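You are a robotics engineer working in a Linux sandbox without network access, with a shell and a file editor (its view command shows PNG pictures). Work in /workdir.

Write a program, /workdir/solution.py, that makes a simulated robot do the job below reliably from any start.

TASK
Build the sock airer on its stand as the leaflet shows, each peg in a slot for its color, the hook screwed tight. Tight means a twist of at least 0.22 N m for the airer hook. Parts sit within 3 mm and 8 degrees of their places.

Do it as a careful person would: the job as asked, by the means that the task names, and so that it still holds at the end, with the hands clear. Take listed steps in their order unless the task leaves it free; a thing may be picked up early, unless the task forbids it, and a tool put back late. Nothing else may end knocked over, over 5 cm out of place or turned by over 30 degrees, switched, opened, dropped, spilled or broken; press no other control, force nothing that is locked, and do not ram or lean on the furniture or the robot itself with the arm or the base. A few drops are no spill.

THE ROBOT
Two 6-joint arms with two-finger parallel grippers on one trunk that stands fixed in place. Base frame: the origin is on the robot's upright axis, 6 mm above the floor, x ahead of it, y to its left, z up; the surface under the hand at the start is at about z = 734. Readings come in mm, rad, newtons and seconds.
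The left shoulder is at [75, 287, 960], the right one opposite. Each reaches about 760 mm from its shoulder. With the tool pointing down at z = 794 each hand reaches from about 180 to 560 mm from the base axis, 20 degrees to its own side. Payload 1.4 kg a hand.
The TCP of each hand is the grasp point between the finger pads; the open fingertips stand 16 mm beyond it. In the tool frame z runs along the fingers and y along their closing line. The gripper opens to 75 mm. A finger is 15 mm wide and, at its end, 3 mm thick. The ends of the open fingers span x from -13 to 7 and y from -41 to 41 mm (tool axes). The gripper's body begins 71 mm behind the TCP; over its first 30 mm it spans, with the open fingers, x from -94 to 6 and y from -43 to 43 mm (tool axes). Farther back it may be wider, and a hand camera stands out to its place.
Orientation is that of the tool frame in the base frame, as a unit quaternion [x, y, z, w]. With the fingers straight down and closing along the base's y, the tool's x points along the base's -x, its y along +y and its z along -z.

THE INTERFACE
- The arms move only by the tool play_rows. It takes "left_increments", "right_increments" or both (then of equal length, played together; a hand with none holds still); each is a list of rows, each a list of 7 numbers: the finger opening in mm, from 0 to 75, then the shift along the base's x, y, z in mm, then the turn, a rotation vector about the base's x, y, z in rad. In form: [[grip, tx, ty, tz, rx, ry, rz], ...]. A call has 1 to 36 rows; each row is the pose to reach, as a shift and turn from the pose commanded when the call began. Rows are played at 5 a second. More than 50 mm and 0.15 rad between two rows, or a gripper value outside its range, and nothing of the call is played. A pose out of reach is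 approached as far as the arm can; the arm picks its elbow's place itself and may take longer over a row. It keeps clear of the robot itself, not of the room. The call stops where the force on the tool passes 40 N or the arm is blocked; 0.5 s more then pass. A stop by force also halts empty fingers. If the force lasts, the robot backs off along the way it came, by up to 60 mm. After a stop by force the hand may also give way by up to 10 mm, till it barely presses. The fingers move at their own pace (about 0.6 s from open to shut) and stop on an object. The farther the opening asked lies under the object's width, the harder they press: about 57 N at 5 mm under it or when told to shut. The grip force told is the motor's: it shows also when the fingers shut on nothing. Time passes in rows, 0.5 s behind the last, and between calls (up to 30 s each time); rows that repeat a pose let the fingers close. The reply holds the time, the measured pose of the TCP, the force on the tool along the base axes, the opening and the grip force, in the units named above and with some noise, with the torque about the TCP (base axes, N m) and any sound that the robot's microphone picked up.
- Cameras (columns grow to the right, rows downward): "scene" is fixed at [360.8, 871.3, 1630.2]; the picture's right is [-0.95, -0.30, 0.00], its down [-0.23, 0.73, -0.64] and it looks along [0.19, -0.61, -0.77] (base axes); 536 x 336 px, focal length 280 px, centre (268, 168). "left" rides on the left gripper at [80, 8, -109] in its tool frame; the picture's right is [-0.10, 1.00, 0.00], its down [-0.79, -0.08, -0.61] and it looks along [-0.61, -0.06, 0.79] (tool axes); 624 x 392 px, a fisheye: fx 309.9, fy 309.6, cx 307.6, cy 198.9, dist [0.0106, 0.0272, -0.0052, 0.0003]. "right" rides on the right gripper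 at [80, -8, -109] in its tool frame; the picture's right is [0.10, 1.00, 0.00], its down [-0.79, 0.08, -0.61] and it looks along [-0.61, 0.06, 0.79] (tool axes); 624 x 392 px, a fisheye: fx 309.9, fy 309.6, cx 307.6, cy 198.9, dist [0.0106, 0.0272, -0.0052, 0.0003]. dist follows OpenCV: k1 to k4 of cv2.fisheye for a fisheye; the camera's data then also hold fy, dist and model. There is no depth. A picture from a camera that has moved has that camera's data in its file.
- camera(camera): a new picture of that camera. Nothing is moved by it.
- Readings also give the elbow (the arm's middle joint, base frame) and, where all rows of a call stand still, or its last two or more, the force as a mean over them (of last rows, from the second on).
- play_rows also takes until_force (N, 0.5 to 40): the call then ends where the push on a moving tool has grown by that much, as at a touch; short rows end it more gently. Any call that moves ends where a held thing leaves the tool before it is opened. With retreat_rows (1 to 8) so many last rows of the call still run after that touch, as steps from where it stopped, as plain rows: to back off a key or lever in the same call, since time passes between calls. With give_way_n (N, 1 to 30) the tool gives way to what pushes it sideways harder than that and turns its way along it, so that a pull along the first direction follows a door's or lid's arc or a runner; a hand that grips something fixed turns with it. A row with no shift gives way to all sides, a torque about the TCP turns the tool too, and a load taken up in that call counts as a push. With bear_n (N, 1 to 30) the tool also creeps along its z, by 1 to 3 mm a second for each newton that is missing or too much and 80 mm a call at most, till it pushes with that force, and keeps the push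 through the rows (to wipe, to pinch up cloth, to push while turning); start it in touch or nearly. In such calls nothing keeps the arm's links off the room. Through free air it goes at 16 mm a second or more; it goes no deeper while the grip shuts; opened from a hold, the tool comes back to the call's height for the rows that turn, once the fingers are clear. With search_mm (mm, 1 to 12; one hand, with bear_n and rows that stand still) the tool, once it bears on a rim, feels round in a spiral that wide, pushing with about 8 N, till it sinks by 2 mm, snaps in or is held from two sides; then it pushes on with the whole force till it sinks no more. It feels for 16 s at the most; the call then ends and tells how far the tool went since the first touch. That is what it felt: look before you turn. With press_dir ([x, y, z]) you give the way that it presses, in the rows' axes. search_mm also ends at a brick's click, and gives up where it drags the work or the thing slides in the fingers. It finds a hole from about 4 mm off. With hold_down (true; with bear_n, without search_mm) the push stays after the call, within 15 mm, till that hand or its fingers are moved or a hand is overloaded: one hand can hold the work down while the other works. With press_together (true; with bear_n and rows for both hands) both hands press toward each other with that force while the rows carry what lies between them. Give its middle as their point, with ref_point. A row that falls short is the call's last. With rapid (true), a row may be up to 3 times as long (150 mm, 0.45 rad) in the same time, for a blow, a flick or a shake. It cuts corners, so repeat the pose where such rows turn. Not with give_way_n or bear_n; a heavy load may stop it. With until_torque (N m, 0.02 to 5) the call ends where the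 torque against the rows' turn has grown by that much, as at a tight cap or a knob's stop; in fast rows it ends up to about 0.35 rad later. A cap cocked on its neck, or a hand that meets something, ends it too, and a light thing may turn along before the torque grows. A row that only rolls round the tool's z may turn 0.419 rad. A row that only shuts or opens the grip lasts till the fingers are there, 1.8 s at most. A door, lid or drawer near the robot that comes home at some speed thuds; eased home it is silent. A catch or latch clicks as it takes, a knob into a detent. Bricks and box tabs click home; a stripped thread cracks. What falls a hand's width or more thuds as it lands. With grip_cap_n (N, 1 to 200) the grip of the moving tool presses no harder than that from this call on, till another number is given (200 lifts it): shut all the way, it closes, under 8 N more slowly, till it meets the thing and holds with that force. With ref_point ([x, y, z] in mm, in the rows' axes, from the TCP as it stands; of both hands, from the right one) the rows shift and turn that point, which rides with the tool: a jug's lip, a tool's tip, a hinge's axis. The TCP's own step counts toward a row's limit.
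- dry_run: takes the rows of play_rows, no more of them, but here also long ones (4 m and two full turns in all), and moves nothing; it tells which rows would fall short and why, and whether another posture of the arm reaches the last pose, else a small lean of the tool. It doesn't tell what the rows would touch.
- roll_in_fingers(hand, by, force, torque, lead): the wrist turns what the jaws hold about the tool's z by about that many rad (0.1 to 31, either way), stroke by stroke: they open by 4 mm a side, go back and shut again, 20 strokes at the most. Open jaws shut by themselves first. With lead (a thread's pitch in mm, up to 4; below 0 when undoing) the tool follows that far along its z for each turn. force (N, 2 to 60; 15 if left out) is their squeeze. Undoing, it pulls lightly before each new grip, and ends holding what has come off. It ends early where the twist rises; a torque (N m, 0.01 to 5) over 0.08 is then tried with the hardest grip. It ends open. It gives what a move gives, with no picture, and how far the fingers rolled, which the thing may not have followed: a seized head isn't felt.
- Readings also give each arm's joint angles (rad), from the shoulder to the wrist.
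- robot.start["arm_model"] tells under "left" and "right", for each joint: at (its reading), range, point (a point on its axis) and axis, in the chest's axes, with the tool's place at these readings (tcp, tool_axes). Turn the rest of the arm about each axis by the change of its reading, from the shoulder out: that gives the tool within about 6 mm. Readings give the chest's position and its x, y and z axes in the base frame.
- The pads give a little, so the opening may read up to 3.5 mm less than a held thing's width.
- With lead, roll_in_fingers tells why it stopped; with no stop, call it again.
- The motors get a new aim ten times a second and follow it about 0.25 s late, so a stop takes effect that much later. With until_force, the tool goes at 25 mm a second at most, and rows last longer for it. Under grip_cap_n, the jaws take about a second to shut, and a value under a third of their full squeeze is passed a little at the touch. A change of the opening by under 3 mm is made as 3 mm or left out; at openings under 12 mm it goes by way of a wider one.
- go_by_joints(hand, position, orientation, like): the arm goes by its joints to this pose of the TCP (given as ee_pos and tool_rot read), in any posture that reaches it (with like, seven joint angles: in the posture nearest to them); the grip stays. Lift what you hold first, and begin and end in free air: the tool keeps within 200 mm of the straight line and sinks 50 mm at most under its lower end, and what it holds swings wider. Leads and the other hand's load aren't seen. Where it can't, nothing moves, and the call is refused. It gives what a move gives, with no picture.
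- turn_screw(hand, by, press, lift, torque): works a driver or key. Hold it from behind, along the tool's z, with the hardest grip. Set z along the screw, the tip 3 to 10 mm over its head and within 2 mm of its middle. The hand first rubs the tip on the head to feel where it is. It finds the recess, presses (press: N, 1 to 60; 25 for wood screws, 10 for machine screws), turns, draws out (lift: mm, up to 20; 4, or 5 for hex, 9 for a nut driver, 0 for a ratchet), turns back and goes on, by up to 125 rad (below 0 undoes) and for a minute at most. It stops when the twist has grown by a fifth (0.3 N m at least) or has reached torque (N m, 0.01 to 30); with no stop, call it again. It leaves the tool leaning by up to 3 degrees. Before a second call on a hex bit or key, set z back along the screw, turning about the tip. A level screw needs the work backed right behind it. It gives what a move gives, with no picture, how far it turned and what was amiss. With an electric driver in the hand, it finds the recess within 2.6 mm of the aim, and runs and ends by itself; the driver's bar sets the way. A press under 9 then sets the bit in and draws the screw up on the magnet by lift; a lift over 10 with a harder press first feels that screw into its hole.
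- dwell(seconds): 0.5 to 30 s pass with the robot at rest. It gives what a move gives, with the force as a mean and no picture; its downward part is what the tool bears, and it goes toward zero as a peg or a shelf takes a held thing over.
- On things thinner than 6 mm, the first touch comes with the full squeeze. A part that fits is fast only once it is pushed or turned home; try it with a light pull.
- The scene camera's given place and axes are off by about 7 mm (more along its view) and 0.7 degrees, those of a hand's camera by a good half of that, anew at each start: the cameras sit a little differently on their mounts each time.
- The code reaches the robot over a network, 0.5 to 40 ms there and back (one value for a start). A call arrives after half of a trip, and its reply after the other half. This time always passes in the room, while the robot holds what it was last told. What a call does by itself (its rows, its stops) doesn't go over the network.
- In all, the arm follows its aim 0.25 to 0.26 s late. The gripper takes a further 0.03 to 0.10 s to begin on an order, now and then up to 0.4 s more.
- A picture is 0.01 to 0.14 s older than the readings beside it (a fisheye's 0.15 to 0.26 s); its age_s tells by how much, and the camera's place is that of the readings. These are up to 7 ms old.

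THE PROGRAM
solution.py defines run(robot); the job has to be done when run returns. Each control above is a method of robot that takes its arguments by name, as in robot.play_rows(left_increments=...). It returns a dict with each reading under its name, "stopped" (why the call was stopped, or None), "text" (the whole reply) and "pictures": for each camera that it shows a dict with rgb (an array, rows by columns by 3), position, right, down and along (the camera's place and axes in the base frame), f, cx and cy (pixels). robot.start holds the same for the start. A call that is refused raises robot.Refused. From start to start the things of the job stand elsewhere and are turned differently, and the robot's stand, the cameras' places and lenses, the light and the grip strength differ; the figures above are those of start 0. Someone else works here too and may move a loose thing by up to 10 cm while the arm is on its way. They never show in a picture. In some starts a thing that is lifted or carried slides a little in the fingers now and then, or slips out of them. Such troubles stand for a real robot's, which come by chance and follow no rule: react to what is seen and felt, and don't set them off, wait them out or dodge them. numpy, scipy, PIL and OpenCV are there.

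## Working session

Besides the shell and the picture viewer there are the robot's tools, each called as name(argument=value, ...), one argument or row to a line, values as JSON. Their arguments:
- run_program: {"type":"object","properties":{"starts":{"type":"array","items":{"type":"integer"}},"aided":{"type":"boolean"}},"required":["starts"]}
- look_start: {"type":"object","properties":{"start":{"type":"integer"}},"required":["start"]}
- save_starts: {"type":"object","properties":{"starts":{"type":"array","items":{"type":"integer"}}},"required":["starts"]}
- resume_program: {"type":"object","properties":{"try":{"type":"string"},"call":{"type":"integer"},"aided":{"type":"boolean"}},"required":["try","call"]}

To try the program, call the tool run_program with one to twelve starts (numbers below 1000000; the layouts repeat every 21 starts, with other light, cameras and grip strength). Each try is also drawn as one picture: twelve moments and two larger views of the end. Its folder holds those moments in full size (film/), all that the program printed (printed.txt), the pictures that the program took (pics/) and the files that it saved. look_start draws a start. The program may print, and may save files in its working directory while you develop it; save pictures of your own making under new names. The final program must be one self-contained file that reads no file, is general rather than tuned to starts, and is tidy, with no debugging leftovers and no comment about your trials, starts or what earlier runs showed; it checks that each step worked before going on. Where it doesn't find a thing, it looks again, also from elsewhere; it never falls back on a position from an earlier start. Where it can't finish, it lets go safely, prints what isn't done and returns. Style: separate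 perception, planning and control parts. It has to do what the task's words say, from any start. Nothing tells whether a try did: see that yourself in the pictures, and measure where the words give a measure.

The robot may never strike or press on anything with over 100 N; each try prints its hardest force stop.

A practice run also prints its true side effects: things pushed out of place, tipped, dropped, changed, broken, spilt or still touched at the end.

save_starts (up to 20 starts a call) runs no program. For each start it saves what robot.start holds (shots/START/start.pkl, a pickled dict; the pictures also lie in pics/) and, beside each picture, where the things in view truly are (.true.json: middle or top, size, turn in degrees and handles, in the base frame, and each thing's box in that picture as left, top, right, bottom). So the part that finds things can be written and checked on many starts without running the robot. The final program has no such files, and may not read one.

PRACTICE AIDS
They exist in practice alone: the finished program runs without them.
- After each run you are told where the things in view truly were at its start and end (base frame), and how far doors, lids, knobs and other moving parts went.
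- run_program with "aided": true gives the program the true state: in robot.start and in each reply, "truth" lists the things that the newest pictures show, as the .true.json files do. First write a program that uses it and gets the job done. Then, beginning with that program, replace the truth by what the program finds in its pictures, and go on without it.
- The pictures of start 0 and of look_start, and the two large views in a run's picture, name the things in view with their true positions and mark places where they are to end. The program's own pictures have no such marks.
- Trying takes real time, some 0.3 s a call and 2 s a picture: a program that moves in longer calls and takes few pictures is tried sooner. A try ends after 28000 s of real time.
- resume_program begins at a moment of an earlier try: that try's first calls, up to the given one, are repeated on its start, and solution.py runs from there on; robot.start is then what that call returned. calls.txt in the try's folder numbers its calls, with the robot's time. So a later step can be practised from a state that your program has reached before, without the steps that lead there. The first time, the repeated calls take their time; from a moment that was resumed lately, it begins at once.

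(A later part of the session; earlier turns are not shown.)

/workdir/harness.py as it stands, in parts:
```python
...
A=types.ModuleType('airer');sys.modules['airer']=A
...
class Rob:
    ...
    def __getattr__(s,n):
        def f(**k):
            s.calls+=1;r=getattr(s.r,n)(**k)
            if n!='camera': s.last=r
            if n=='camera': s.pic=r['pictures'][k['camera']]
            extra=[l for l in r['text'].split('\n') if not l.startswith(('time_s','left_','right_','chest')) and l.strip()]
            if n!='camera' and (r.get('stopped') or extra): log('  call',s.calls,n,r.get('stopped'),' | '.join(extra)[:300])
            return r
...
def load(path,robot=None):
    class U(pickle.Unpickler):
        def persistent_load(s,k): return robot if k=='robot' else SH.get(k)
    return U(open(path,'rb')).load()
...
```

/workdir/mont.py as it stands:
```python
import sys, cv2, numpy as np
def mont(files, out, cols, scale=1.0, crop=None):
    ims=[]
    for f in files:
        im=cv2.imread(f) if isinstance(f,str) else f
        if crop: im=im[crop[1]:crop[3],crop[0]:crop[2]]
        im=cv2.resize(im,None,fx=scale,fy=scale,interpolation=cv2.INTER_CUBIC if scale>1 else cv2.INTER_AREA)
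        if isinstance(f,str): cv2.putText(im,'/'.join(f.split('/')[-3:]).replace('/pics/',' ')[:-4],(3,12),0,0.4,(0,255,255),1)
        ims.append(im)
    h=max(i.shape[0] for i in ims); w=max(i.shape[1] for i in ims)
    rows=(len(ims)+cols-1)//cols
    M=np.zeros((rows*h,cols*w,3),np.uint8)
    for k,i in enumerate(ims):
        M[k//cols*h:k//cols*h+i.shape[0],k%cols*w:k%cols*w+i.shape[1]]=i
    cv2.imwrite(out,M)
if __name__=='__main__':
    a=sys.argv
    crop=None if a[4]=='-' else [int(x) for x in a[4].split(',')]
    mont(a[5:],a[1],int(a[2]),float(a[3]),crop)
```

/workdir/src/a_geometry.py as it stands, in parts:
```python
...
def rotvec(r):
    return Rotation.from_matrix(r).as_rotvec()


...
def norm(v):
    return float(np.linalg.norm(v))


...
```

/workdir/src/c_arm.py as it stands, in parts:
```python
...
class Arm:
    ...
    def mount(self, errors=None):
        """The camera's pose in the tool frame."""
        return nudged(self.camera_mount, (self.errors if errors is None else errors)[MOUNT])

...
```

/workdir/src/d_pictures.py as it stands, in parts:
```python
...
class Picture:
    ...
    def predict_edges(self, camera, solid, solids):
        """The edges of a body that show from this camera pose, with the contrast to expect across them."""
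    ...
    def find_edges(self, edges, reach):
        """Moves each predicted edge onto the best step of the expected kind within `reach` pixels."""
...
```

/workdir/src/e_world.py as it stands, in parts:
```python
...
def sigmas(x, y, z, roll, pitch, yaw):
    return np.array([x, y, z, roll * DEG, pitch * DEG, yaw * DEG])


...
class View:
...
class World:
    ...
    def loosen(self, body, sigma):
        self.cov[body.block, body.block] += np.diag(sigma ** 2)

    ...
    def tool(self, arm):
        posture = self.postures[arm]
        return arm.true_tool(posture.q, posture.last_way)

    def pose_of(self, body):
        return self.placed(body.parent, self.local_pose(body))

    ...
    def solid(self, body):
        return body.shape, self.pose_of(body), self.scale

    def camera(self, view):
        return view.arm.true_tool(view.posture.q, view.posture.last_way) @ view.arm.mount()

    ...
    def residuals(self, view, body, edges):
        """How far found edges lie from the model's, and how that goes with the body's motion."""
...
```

View /workdir/v/a.png

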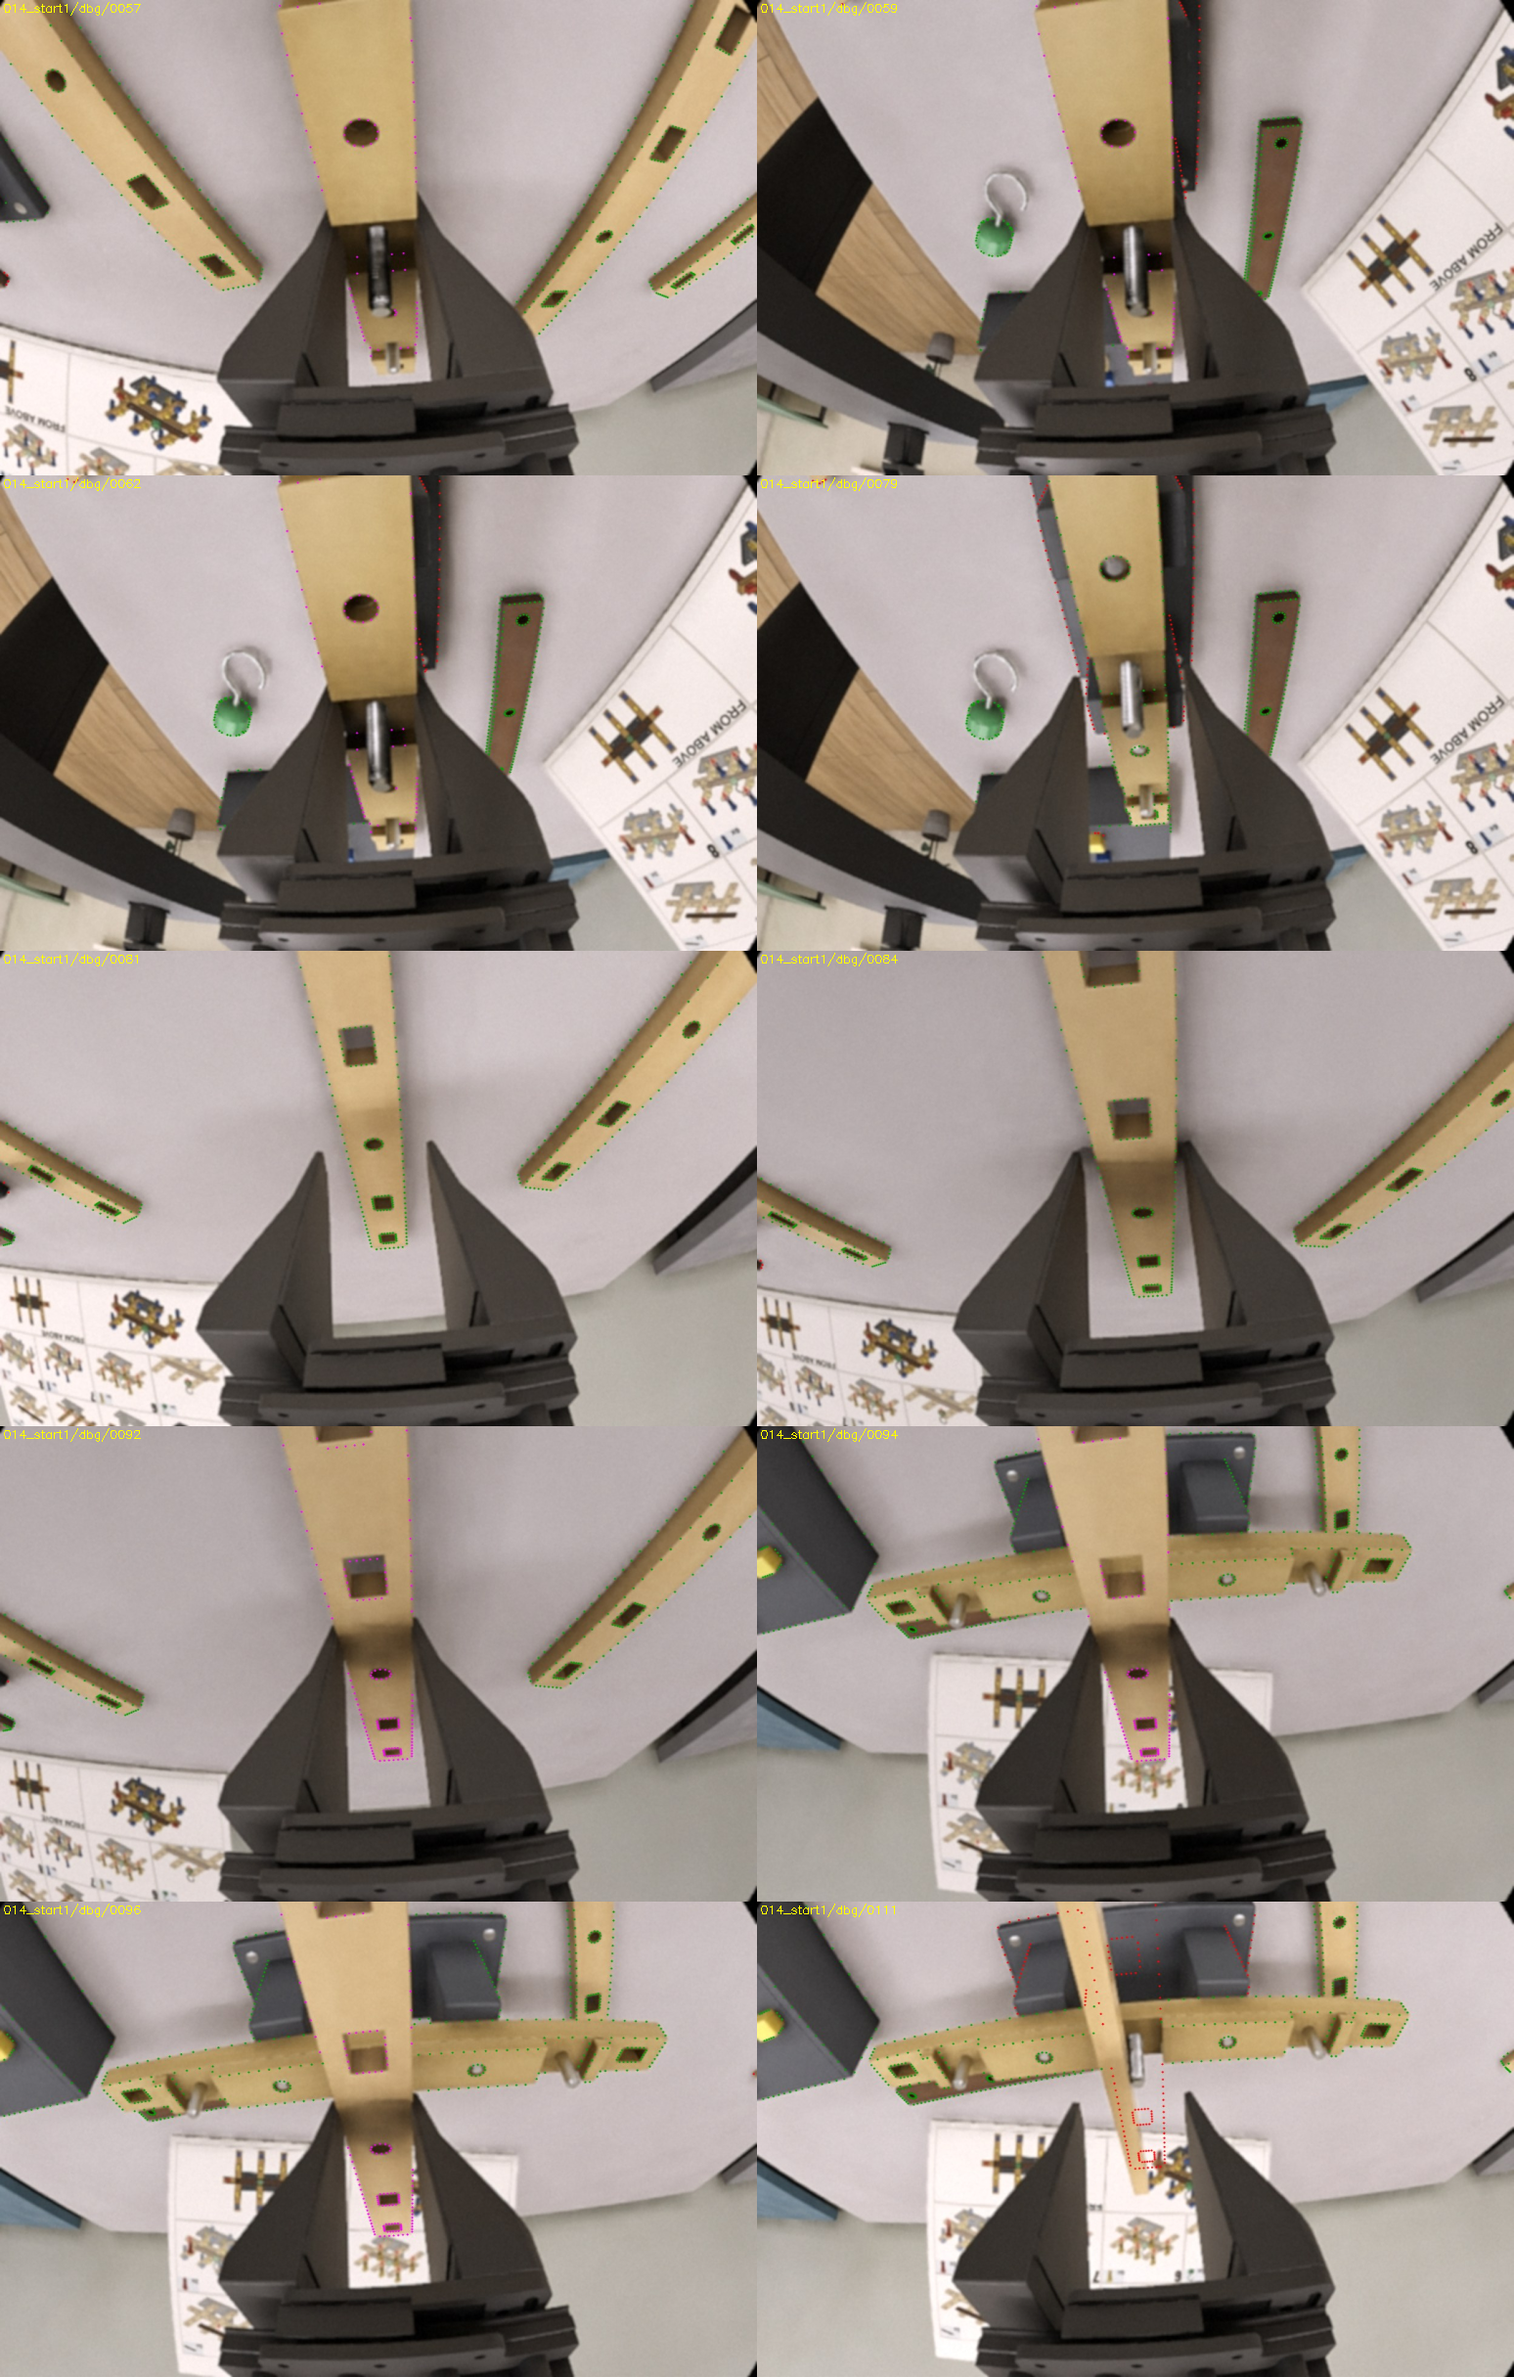

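```bash
cd /workdir && sed -i "s/if not l.startswith(('time_s','left_','right_','chest')) and l.strip()\]/if not l.startswith(('time_s','left_','right_','chest')) and l.strip() and 'joints allow' not in l]/" harness.py && cat > dbg.py <<'E'
from harness import *
globals().update({k:v for k,v in A.__dict__.items() if not k.startswith('_') and k!='run'})
from mont import mont
U=np.r_[1,1,1,DEG,DEG,DEG]
def snap(run,n):
    W,arm,post,pic=load(glob.glob(f'/workdir/runs/{run}*/dbg/{n:04d}.pkl')[0])
    return W,View(arm,post,Picture(pic,arm.mount(),post.gap)),pic['rgb']
def resid(W,v,rgb,box,zoom=4,gain=6):
    im=cv2.resize(rgb[...,::-1],None,fx=zoom,fy=zoom,interpolation=cv2.INTER_CUBIC);c=W.camera(v);sol={b:W.solid(b) for b in W.bodies}
    for b in W.bodies:
        e=v.picture.find_edges(v.picture.predict_edges(c,sol[b],sol.values()),2.5)
        if not len(e.point): continue
        m=W.residuals(v,b,e)[0];p0=e.pixel-m[:,None]*e.normal
        for p,n,r in zip(p0,e.normal,m):
            P=lambda x:tuple((((x+0.5)*zoom-0.5)*8).astype(int))
            cv2.line(im,P(p),P(p+n*r*gain),(0,0,255),1,cv2.LINE_AA,3);cv2.circle(im,P(p),10,(255,0,0),-1,cv2.LINE_AA,3)
    return im[box[1]*zoom:box[3]*zoom,box[0]*zoom:box[2]*zoom]
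E
cat > t16.py <<'E'
from dbg import *
ims=[]
for n in (81,84,92,94,96):
    W,v,rgb=snap('014_start1',n);print(n,'scale %.4f'%W.scale)
    bars=[b for b in W.bodies if b.name=='cross bar'];b=min(bars,key=lambda b:norm(W.pose_of(b)[:3,3]-W.tool(v.arm)[:3,3]))
    W.fit(v);a=inv(W.tool(v.arm))@W.pose_of(b);print('  fit  ',a[:3,3],rotvec(a[:3,:3]@rot(Y*-math.pi))/DEG,W.scale)
    for x in W.bodies:
        if x.name!='peg': W.loosen(x,sigmas(3,3,3,2,2,2))
    W.fit(v,reaches=(10,5,2,2));a=inv(W.tool(v.arm))@W.pose_of(b);print('  free ',a[:3,3],rotvec(a[:3,:3]@rot(Y*-math.pi))/DEG)
    sp=[x for x in W.bodies if x.name=='spine'][0];print('  in spine',(inv(W.pose_of(sp))@W.pose_of(b))[:3,3])
    if n in(84,96): ims.append(resid(W,v,rgb,(215,0,405,300)))
mont(ims,'v/a.png',2,1)
E
python3 t16.py
```

```text
81 scale 0.9811
  fit   [-10.2  -2.   62.1] [ 33.2  -0.4 176.5] 0.9807698093342899
  free  [-10.8  -2.   63.2] [ 32.9   0.6 176.6]
  in spine [-372.9   59.8  -74.7]
84 scale 0.9808
  fit   [-24.7   1.7  28. ] [ -31.9   -0.8 -176.9] 0.9806893506065621
  free  [-24.9   1.9  28.3] [ -31.7   -2.7 -176.7]
  in spine [-373.2   59.   -74. ]
92 scale 0.9807
  fit   [-20.5   0.   31.8] [ 33.8   0.3 176.7] 0.980346459476264
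  free  [-19.1   0.2  30.7] [ -33.6   -2.  -176.7]
  in spine [-371.7   53.   -55.6]
94 scale 0.9803
  fit   [-19.2   0.1  30.8] [ 33.7   0.6 176.8] 0.9809962688540076
  free  [-19.1   0.2  30.7] [ -33.8   -1.1 -176.8]
  in spine [-0.3 -1.7 62.9]
96 scale 0.9810
  fit   [-19.1   0.1  30.8] [ 33.7   0.5 176.8] 0.9807780594066954
  free  [-19.1   0.1  30.7] [ 33.7   0.3 176.7]
  in spine [ 0.6 -0.  50.5]
```

View /workdir/v/a.png

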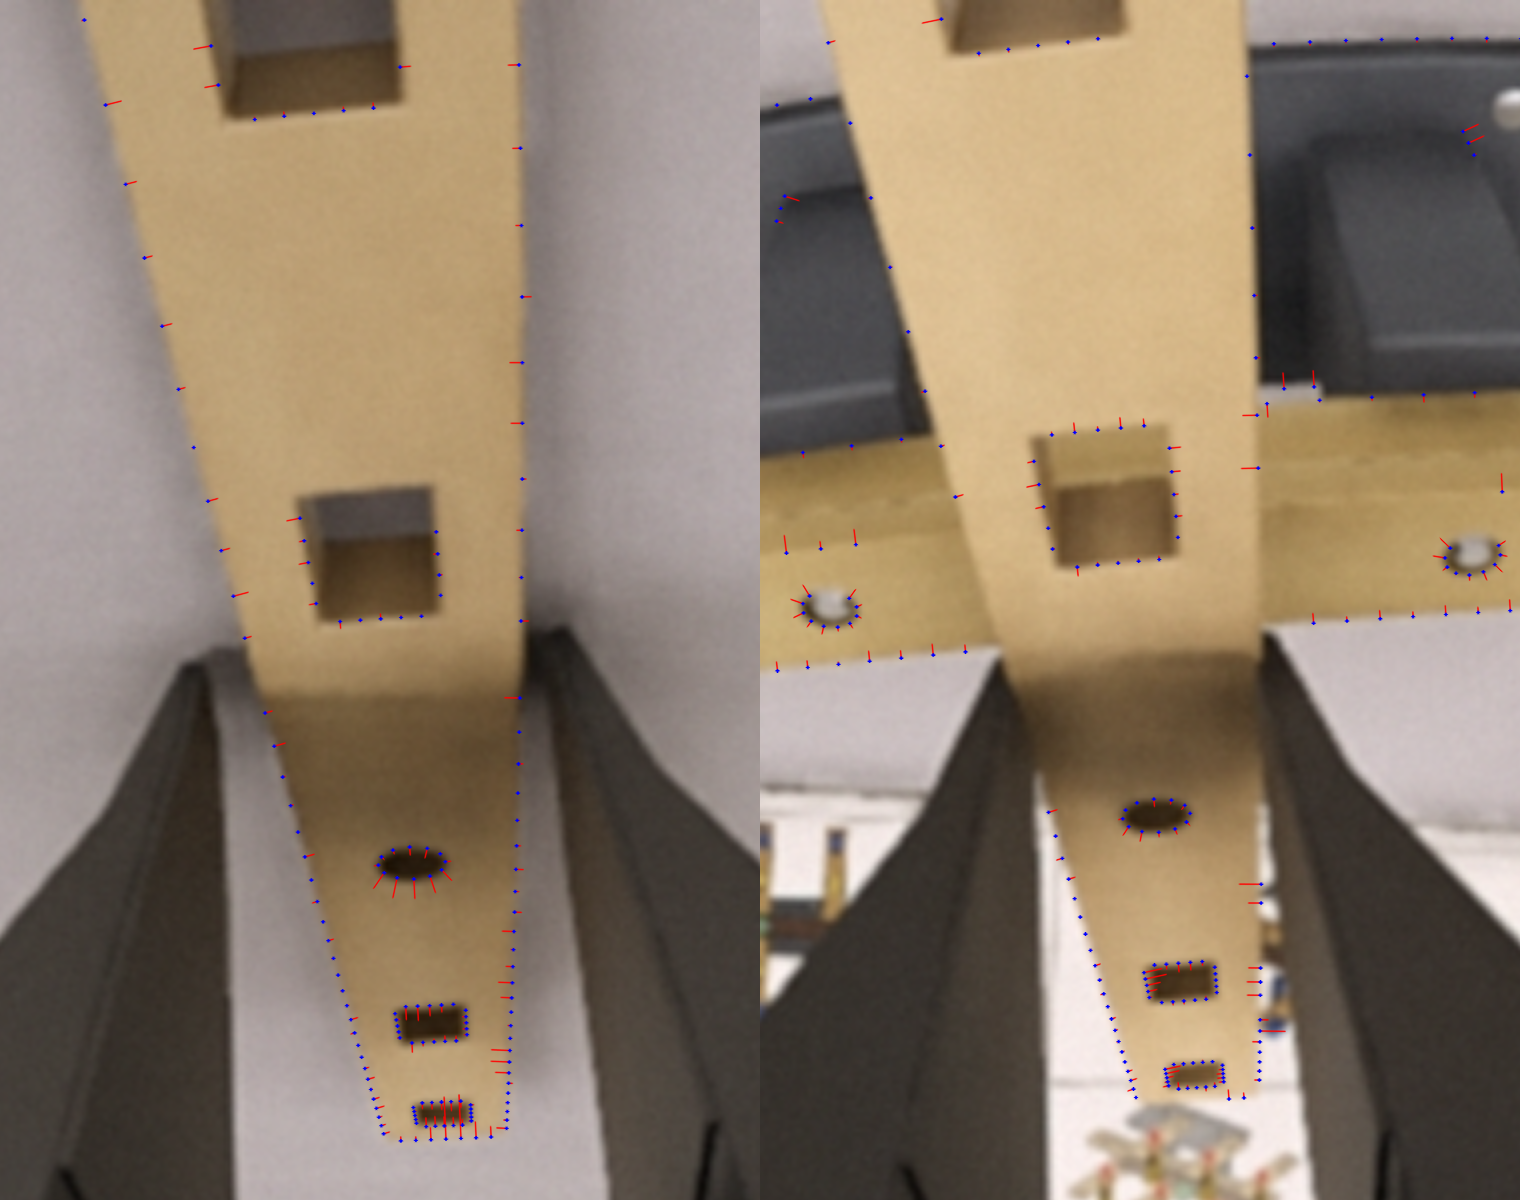

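```bash
cd /workdir && ls && wc -l src/*.py && cat src/a_geometry.py src/b_shapes.py src/c_arm.py
```

```text
__pycache__
ba.pkl
ba.py
cal0.pkl
dbg.py
dev.py
geo.py
harness.py
kinfit.py
kinfit2.py
kinfit3.py
lib0.py
meas.py
mont.py
ns.py
off.py
pics
runs
sfm.py
shots
solution.py
src
start0
t1.py
t10.py
t11.py
t12.py
t13.py
t14.py
t15.py
t16.py
t2.py
t3.out
t3.py
t4.py
t5.py
t6.py
t7.py
t8.py
t9.py
v
w0.pkl
   88 src/a_geometry.py
  166 src/b_shapes.py
  174 src/c_arm.py
  186 src/d_pictures.py
  314 src/e_world.py
  248 src/f_detect.py
  117 src/g_space.py
  121 src/h_grasps.py
  118 src/j_control.py
  215 src/k_scout.py
   67 src/l_worker.py
 1814 total
import itertools
import math
from dataclasses import dataclass, field

import cv2
import numpy as np
from scipy.spatial import ConvexHull
from scipy.spatial.transform import Rotation

# =============================================================================
# Geometry. Lengths are in mm, angles in rad; a pose is a 4 x 4 matrix.
# =============================================================================

DEG = math.pi / 180
X, Y, Z = np.eye(3)
DOWN = np.diag([-1.0, 1.0, -1.0])


def unit(v):
    v = np.asarray(v, float)
    return v / (np.linalg.norm(v, axis=-1, keepdims=True) + 1e-12)


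def skew(v):
    return np.array([[0, -v[2], v[1]], [v[2], 0, -v[0]], [-v[1], v[0], 0]])


def rot(w):
    """Rotation matrix of a rotation vector."""
    angle = math.sqrt(w[0] * w[0] + w[1] * w[1] + w[2] * w[2])
    if angle < 1e-9:
        return np.eye(3)
    k = skew(w) / angle
    return np.eye(3) + math.sin(angle) * k + (1 - math.cos(angle)) * (k @ k)


def rotvec(r):
    return Rotation.from_matrix(r).as_rotvec()


def pose(p=(0, 0, 0), r=None):
    t = np.eye(4)
    t[:3, 3] = p
    if r is not None:
        t[:3, :3] = r
    return t


def flat_pose(p, yaw):
    return pose(p, rot(Z * yaw))


def inv(t):
    return pose(-t[:3, :3].T @ t[:3, 3], t[:3, :3].T)


def apply(t, points):
    return np.asarray(points, float) @ t[:3, :3].T + t[:3, 3]


def shifted(t, d):
    return pose(t[:3, 3] + d, t[:3, :3])


def nudged(t, d):
    """The pose shifted by d[:3] and turned by d[3:] about its own origin, in world axes."""
    return pose(t[:3, 3] + d[:3], rot(d[3:]) @ t[:3, :3])


def difference(a, b):
    """The nudge that takes pose b to pose a."""
    return np.r_[a[:3, 3] - b[:3, 3], rotvec(a[:3, :3] @ b[:3, :3].T)]


def yaw_of(t):
    return math.atan2(t[1, 0], t[0, 0])


def wrap(angle, period=2 * math.pi):
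    return (angle + period / 2) % period - period / 2


def norm(v):
    return float(np.linalg.norm(v))


def grid(*axes):
    return np.array(list(itertools.product(*axes)), float).T
# =============================================================================
# The kit. Sizes are those of a kit of scale 1; the scale is measured at run time.
# =============================================================================

TABLE, WOOD, BROWN, DARK, STEEL, YELLOW, BLUE, RED, GREEN = range(9)


def corners(lo, hi):
    return np.array(list(itertools.product(*zip(lo, hi))), float)


def ring(radius, z, sides=12):
    a = np.arange(sides) * 2 * math.pi / sides
    return np.c_[radius * np.cos(a), radius * np.sin(a), np.full(sides, z)]


class Shape:
    """Convex pieces for hiding and collisions, and edge samples for fitting pictures.

    An edge sample is a row: point, tangent, the two face normals, rounding radius (-1: a hole's rim), material.
    """

    def __init__(self):
        self.pieces, self.planes, self.material, self.edges = [], [], [], []

    def solid(self, points, material):
        hull = ConvexHull(points)
        self.pieces.append(hull.points)
        self.planes.append(np.unique(hull.equations.round(6) + 0.0, axis=0))
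        self.material.append(material)
        return hull

    def edge(self, a, b, face_a, face_b, material, radius=0.0, spacing=4.0):
        a, b = np.array(a, float), np.array(b, float)
        count = int(max(1, min(40, round(norm(b - a) / spacing))))
        inset = radius * (np.array(face_a) + face_b)
        for t in (np.arange(count) + 1) / (count + 1):
            self.edges.append([*(a + t * (b - a) - inset), *unit(b - a), *face_a, *face_b, radius, material])

    def outline(self, points, material, radius=0.0, spacing=4.0):
        hull = ConvexHull(points)
        normals = hull.equations[:, :3]
        for i, (triangle, neighbours) in enumerate(zip(hull.simplices, hull.neighbors)):
            for k, j in enumerate(neighbours):
                if i < j and normals[i] @ normals[j] < 0.9995:
                    a, b = hull.points[np.delete(triangle, k)]
                    trim = radius * unit(b - a)
                    self.edge(a + trim, b - trim, normals[i], normals[j], material, radius, spacing)

    def add(self, points, material, radius=0.0, spacing=4.0):
        self.solid(points, material)
        self.outline(points, material, radius, spacing)

    def slotted_strip(self, length, height, slots):
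        half, side, (sx, sy) = length / 2, STRIP_WIDTH / 2, np.array(SLOT) / 2
        self.outline(corners((-half, -side, 0), (half, side, height)), WOOD)
        cuts = [-half] + [x + d for x in slots for d in (-sx, sx)] + [half]
        for a, b in zip(cuts[::2], cuts[1::2]):
            self.solid(corners((a, -sy, 0), (b, sy, height)), WOOD)
        for s in (-1, 1):
            self.solid(corners((-half, s * sy, 0), (half, s * side, height)), WOOD)
            for x in slots:
                self.edge((x - sx, s * sy, height), (x + sx, s * sy, height), Z, -s * Y, WOOD, spacing=3.5)
                self.edge((x + s * sx, -sy, height), (x + s * sx, sy, height), Z, -s * X, WOOD, spacing=2.5)

    def hole(self, x, z, radius, material, up=1):
        for out in ring(1, 0):
            self.edges.append([*(radius * out + (x, 0, z)), -out[1], out[0], 0, *(up * Z), *-out, -1.0, material])

    def pin(self, x, bottom, top):
        self.solid(corners((x - PIN_RADIUS, -PIN_RADIUS, bottom), (x + PIN_RADIUS, PIN_RADIUS, top)), STEEL)

    def boxes(self):
        return [(piece.min(0), piece.max(0)) for piece in self.pieces]

    def done(self, *bounds):
        """Bounds are the few boxes that the arms keep clear of."""
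        most = max(map(len, self.planes))
        self.planes = np.array([p[np.arange(most) % len(p)] for p in self.planes])
        self.low, self.high = np.vstack(self.pieces).min(0), np.vstack(self.pieces).max(0)
        self.bounds = np.array(bounds or [(self.low, self.high)], float)
        self.material, self.edges = np.array(self.material), np.array(self.edges, float).reshape(-1, 14)
        return self


STRIP_WIDTH, SLOT, PIN_RADIUS = 28.0, (18.0, 12.2), 4.0
BAR_LENGTH, BAR_HEIGHT, INNER_SLOT, OUTER_SLOT = 270.0, 12.0, 60.0, 115.0
SPINE_LENGTH, SPINE_HEIGHT, SPINE_BLOCKS, END_SLOT, NOTCH_PITCH, NOTCH_WIDTH = 336.0, 14.0, 22.0, 148.0, 100.0, 29.4
SIDE_PIN_TOP, STUD_TOP = 36.0, 47.0
COVER_LENGTH, COVER_HEIGHT = 228.0, 10.0
POST_PITCH, POST_TOP, POST_PIN_TOP = 50.0, 75.0, 97.0
RACK_SIZE, RACK_PITCH = (216.0, 200.0, 66.0), (54.0, 50.0)
RACK_PEGS = ((YELLOW, BLUE, YELLOW, BLUE), (BLUE, RED, BLUE, YELLOW), (YELLOW, BLUE, YELLOW, BLUE), (None, None, RED, YELLOW))
CAP, PEG_REACH = (22.0, 16.0, 14.0), 60.0
KNOB_RADIUS, KNOB_HEIGHT, KNOB_TOP, WIRE_RADIUS = 15.0, 15.2, 20.3, 2.0
WIRE = np.array([(0, 0, 22), (0, 0, 33)] + [(16 * math.cos(a), 0, 55 + 16 * math.sin(a)) for a in np.linspace(-35, 190, 8) * DEG])


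def make_bar():
    shape = Shape()
    shape.slotted_strip(BAR_LENGTH, BAR_HEIGHT, (-OUTER_SLOT, -INNER_SLOT, INNER_SLOT, OUTER_SLOT))
    shape.hole(0, BAR_HEIGHT, 4.5, WOOD)
    return shape.done()


def make_spine():
    shape, side = Shape(), STRIP_WIDTH / 2
    shape.slotted_strip(SPINE_LENGTH, SPINE_HEIGHT, (-END_SLOT, END_SLOT))
    for s in (-1, 1):
        for a, b in ((NOTCH_WIDTH / 2, NOTCH_PITCH - NOTCH_WIDTH / 2), (NOTCH_PITCH + NOTCH_WIDTH / 2, 124)):
            shape.add(corners((s * a, -side, SPINE_HEIGHT), (s * b, side, SPINE_BLOCKS)), WOOD, spacing=6)
        shape.hole(s * POST_PITCH, SPINE_BLOCKS, 4.4, WOOD)
        shape.pin(s * NOTCH_PITCH, SPINE_HEIGHT, SIDE_PIN_TOP)
    shape.pin(0, SPINE_HEIGHT, STUD_TOP)
    return shape.done(((-SPINE_LENGTH / 2, -side, 0), (SPINE_LENGTH / 2, side, SPINE_HEIGHT)),
                      *[box for box in shape.boxes() if box[0][2] == SPINE_HEIGHT])


def make_cover():
    shape = Shape()
    shape.add(corners((-COVER_LENGTH / 2, -STRIP_WIDTH / 2, 0), (COVER_LENGTH / 2, STRIP_WIDTH / 2, COVER_HEIGHT)), BROWN)
    for x in (-NOTCH_PITCH, 0, NOTCH_PITCH):
        shape.hole(x, COVER_HEIGHT, 4.5, BROWN)
    return shape.done()


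def make_stand():
    shape = Shape()
    shape.add(corners((-85, -40, 0), (85, 40, 10)), DARK, 1.0, 7)
    for x in (-POST_PITCH, POST_PITCH):
        shape.add(corners((x - 15, -25, 0), (x + 15, 25, POST_TOP)), DARK, 1.0, 5)
        shape.pin(x, POST_TOP, POST_PIN_TOP)
    return shape.done(*shape.boxes())


def make_rack():
    shape, (x, y, z) = Shape(), np.array(RACK_SIZE) * (0.5, 0.5, 1)
    shape.add(corners((-x, -y, z - 10), (x, y, z)), DARK, spacing=10)
    for s in (-1, 1):
        shape.add(corners((s * x, -y, 0), (s * (x - 8), y, z - 10)), DARK, spacing=14)
    return shape.done()


def make_peg(colour):
    """Its origin is under the cap, where it rests on a slot."""
    shape, (x, y, z) = Shape(), np.array(CAP) * (0.5, 0.5, 1)
    shape.add(corners((-x, -y, 0), (x, y, z)), colour, 2.0, 3.5)
    shape.add(np.r_[corners((-8, -5, -45), (8, 5, 0)), corners((-4, -5, -PEG_REACH), (4, 5, -PEG_REACH + 1))], colour)
    return shape.done(*shape.boxes())


def make_hook():
    """Its origin is in the knob's open face; the loop lies in the x-z plane."""
    shape = Shape()
    shape.add(np.r_[ring(KNOB_RADIUS, 0), ring(KNOB_RADIUS, KNOB_HEIGHT), ring(10, KNOB_TOP)], GREEN, spacing=3.5)
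    shape.hole(0, 0, 4.2, GREEN, up=-1)
    blob = WIRE_RADIUS * np.r_[np.eye(3), -np.eye(3)]
    for a, b in zip(WIRE[:-1], WIRE[1:]):
        shape.solid(np.r_[a + blob, b + blob], STEEL)
    return shape.done(shape.boxes()[0], (WIRE.min(0) - WIRE_RADIUS, WIRE.max(0) + WIRE_RADIUS))


BAR, SPINE, COVER, STAND, RACK, HOOK = make_bar(), make_spine(), make_cover(), make_stand(), make_rack(), make_hook()
PEGS = {colour: make_peg(colour) for colour in (YELLOW, BLUE, RED)}
RACK_SLOTS = [(np.array([(i - 1.5) * RACK_PITCH[0], (j - 1.5) * RACK_PITCH[1], RACK_SIZE[2]]), colour)
              for j, row in enumerate(RACK_PEGS) for i, colour in enumerate(row) if colour]
# =============================================================================
# The arm: kinematics as read, and the errors that lie between reading and truth.
# =============================================================================

HANDS = ('left', 'right')
MOVING_JOINTS = [0, 1, 3, 4, 5, 6]
ELBOW_MIN = 0.33

# The error terms of one arm, and how large each may be before anything has been seen.
BASE, OFFSET, SAG, PLAY, BACKLASH, MOUNT, DRIFT = (slice(a, b) for a, b in (
    (0, 6), (6, 12), (12, 18), (18, 24), (24, 30), (30, 36), (36, 42)))
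ERROR_SIGMA = np.r_[[10, 10, 10], np.array([1.0, 1.0, 1.0]) * DEG,
                    np.array([1.5, 2, 2, 2.5, 2.5, 2.5]) * DEG,
                    np.array([0, 0.12, 0.3, 0.5, 0.5, 0.3]) * DEG,
                    np.array([0, 0, 0, 0.1, 0.15, 0.1]) * DEG,
                    np.array([0.1, 0.04, 0.04, 0.05, 0.08, 0.08]) * DEG,
                    [3.5, 3.5, 3.5], np.array([0.4, 0.4, 0.4]) * DEG,
                    [0.7, 0.7, 0.7], np.array([0.13, 0.13, 0.13]) * DEG]


def turns(axis, angles):
    """Rotation matrices about one of the coordinate axes."""
    r = np.zeros(np.shape(angles) + (3, 3))
    i, j = (axis + 1) % 3, (axis + 2) % 3
    r[..., axis, axis] = 1
    r[..., i, i] = r[..., j, j] = np.cos(angles)
    r[..., j, i] = np.sin(angles)
    r[..., i, j] = -r[..., j, i]
    return r


class Arm:
    """A swivel, three pitch joints in one plane, a wrist yaw and a roll. The right arm mirrors the left.

    Places in the arm's plane are complex numbers: reach + 1j * height.
    """

    def __init__(self, start, side):
        model = start['arm_model'][side]
        self.side = side
        self.sign = 1 if side == 'left' else -1
        mirror = np.array([1, self.sign, 1])
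        self.mirror = np.outer(np.r_[mirror, 1], np.r_[mirror, 1])
        at, axes, points, limits = (np.array(model[k])[MOVING_JOINTS] for k in ('at', 'axis', 'point', 'range'))
        points = points + start['chest position']
        self.low, self.high = limits.T.copy()
        self.low[2] = ELBOW_MIN
        wrist = points[4] + axes[4] * ((points[5] - points[4]) @ axes[4])
        self.to_wrist = np.array(model['tool_axes']) @ (wrist - model['tcp'] - start['chest position']) * mirror
        self.foot = points[0] * (1, 1, 0)
        radial = np.array([math.cos(at[0]), -self.sign * math.sin(at[0]), 0])
        chain = np.array([complex((p - self.foot) @ radial, p[2]) for p in (*points[1:4], wrist)])
        self.shoulder = chain[0]
        self.links = np.diff(chain) * np.exp(1j * np.cumsum(at[1:4]))
        self.errors = np.zeros(len(ERROR_SIGMA))
        self.camera_mount = None

    def chain(self, q):
        """Shoulder, elbow, fore wrist and wrist in the base frame."""
        links = self.links * np.exp(-1j * np.cumsum(q[..., 1:4], -1))
        places = self.shoulder + np.cumsum(np.concatenate([0 * links[..., :1], links], -1), -1)
        swivel = -self.sign * q[..., :1]
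        return self.foot + np.stack([places.real * np.cos(swivel), places.real * np.sin(swivel), places.imag], -1)

    def fk(self, q):
        q = np.asarray(q, float)
        t = np.zeros(q.shape[:-1] + (4, 4))
        t[..., :3, :3] = (turns(2, -q[..., 0]) @ turns(1, q[..., 1:4].sum(-1) - math.pi)
                          @ turns(0, q[..., 4] - math.pi / 2) @ turns(2, q[..., 5]) @ DOWN)
        t[..., :3, 3] = self.chain(q)[..., 3, :] * (1, self.sign, 1) - t[..., :3, :3] @ self.to_wrist
        t[..., 3, 3] = 1
        return t * self.mirror

    def ik(self, t):
        """Joint angles for tool poses. Beyond reach the elbow's angle falls under its limit."""
        t = t * self.mirror
        r = t[..., :3, :3]
        wrist = t[..., :3, 3] + r @ self.to_wrist - self.foot * (1, self.sign, 1)
        swivel = np.arctan2(wrist[..., 1], wrist[..., 0])
        r = turns(2, -swivel) @ r
        pitch = math.pi - np.arctan2(r[..., 0, 2], -r[..., 2, 2])
        lean = np.arcsin(np.clip(r[..., 1, 2], -1, 1))
        r = turns(0, -lean) @ turns(1, math.pi - pitch) @ r @ DOWN
        span = np.hypot(wrist[..., 0], wrist[..., 1]) + 1j * wrist[..., 2] - self.shoulder - self.links[2] * np.exp(-1j * pitch)
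        a, b = np.abs(self.links[:2])
        cosine = (np.abs(span) ** 2 - a * a - b * b) / (2 * a * b)
        elbow = np.arccos(np.clip(cosine, -1, 1)) + np.angle(self.links[1] / self.links[0]) - np.maximum(cosine - 1, 0)
        shoulder = np.angle((self.links[0] + self.links[1] * np.exp(-1j * elbow)) / span)
        return np.stack([-swivel, shoulder, elbow, pitch - shoulder - elbow, lean + math.pi / 2,
                         np.arctan2(r[..., 1, 0], r[..., 0, 0])], -1)

    def loads(self, q):
        """Roughly what gravity loads each joint with, in N m."""
        shoulder, elbow, fore, wrist = np.moveaxis(self.chain(q), -2, 0)
        t = self.fk(q)
        hand = t[..., :3, 3] + t[..., :3, :3] @ (-35, 0, -90)
        frame = turns(2, -self.sign * q[..., 0])
        yaw_axis = self.sign * (frame @ turns(1, q[..., 1:4].sum(-1) - math.pi))[..., 0]

        def moment(axis, point, masses):
            lever = sum(mass * (place - point) for mass, place in masses)
            return 9.81e-3 * (lever[..., 0] * axis[..., 1] - lever[..., 1] * axis[..., 0])

        masses = [(1.4, (shoulder + elbow) / 2), (1.0, (elbow + fore) / 2), (0.4, fore), (0.4, wrist), (0.8, hand)]
        return np.stack([0 * q[..., 0], moment(frame[..., 1], shoulder, masses), moment(frame[..., 1], elbow, masses[1:]),
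                         moment(frame[..., 1], fore, masses[3:]), moment(yaw_axis, wrist, masses[4:]),
                         moment(-self.sign * t[..., :3, 2], wrist, masses[4:])], -1)

    def joint_errors(self, q, last_way, errors):
        loads = self.loads(q)
        return (errors[..., OFFSET] + errors[..., SAG] * loads + errors[..., PLAY] * np.tanh(loads / 0.05)
                - errors[..., BACKLASH] * last_way)

    def base_error(self, errors):
        centre = self.foot + Z * self.shoulder.imag
        return pose(centre + errors[BASE][:3], rot(errors[BASE][3:])) @ pose(-centre)

    def true_tool(self, q, last_way=0, errors=None):
        """Where the tool truly is when the joints read q."""
        errors = self.errors if errors is None else errors
        q = np.asarray(q, float)
        t = self.base_error(errors) @ self.fk(q + self.joint_errors(q, last_way, errors))
        t[..., :3, 3] += errors[DRIFT][:3]
        t[..., :3, :3] = rot(errors[DRIFT][3:]) @ t[..., :3, :3]
        return t

    def readings_for(self, t, last_way=0):
        """What the joints read when the tool truly is at t."""
        t = np.array(t)
        t[..., :3, 3] -= self.errors[DRIFT][:3]
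        t[..., :3, :3] = rot(-self.errors[DRIFT][3:]) @ t[..., :3, :3]
        true = self.ik(inv(self.base_error(self.errors)) @ t)
        return true - self.joint_errors(true - self.errors[OFFSET], last_way, self.errors)

    def slack(self, q):
        """How far the joints stay inside their ranges."""
        return np.minimum(q - self.low, self.high - q).min(-1)

    def mount(self, errors=None):
        """The camera's pose in the tool frame."""
        return nudged(self.camera_mount, (self.errors if errors is None else errors)[MOUNT])

    def joints_from(self, reply):
        """The joint readings, sharpened by the reading of the TCP."""
        q = np.array(reply[self.side + '_joint angles'])[MOVING_JOINTS]
        places = self.fk(q + np.r_[np.zeros((1, 6)), 1e-4 * np.eye(6)])[:, :3, 3]
        jacobian = (places[1:] - places[0]).T * 1e4
        miss = reply[self.side + '_ee_pos'] - places[0]
        return q + jacobian.T @ np.linalg.solve(jacobian @ jacobian.T + 1e5 * np.eye(3), miss)


# The gripper in the tool frame. A finger's outline as the camera sees it: x, y beyond the pad, z.
FINGER_OUTLINE = np.array([(-84, 3.5, -66), (-33, 0.7, -18), (-6, 0, 14), (5.5, 0, 15.3), (6.8, 2.4, 13.5),
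                           (7.3, 6.6, -14), (7, 22, -50), (7, 25.5, -66)])
FULL_GAP = 75.0


def finger_outline(side, gap, steps=6):
    along = np.linspace(0, len(FINGER_OUTLINE) - 1, steps * (len(FINGER_OUTLINE) - 1) + 1)
    points = np.stack([np.interp(along, range(len(FINGER_OUTLINE)), column) for column in FINGER_OUTLINE.T], 1)
    return (points + Y * gap / 2) * (1, side, 1)


def gripper_balls(gap):
    """Balls (x, y, z, radius) that stand for the gripper's fingers, body and camera."""
    balls = []
    for z in (15.5, 11, 6, 0, -7, -14, -24, -36, -50, -64):
        front, back = np.interp(z, (-66, -18, 15.5), (-84, -33, -5.5)), np.interp(z, (11, 15.5), (7, 5.5))
        thickness = np.interp(z, (-66, -50, -14, 15.5), (25, 22, 6.6, 3))
        for x in np.linspace(front, back, 2 + int((back - front) / max(6, (16 - z) / 5))):
            balls += [(x, side * (gap / 2 + y), z, 0) for side in (-1, 1) for y in (0, thickness)]
    balls += [(x, y, -82, 13) for x in (-83, -57, -31, -5) for y in (-36, -12, 12, 36)]
    balls += [(-44, 0, -122, 48), (-44, 0, -170, 42), (20, 0, -122, 16), (50, 0, -122, 16), (86, 0, -117, 27)]
    return np.array(balls)
```

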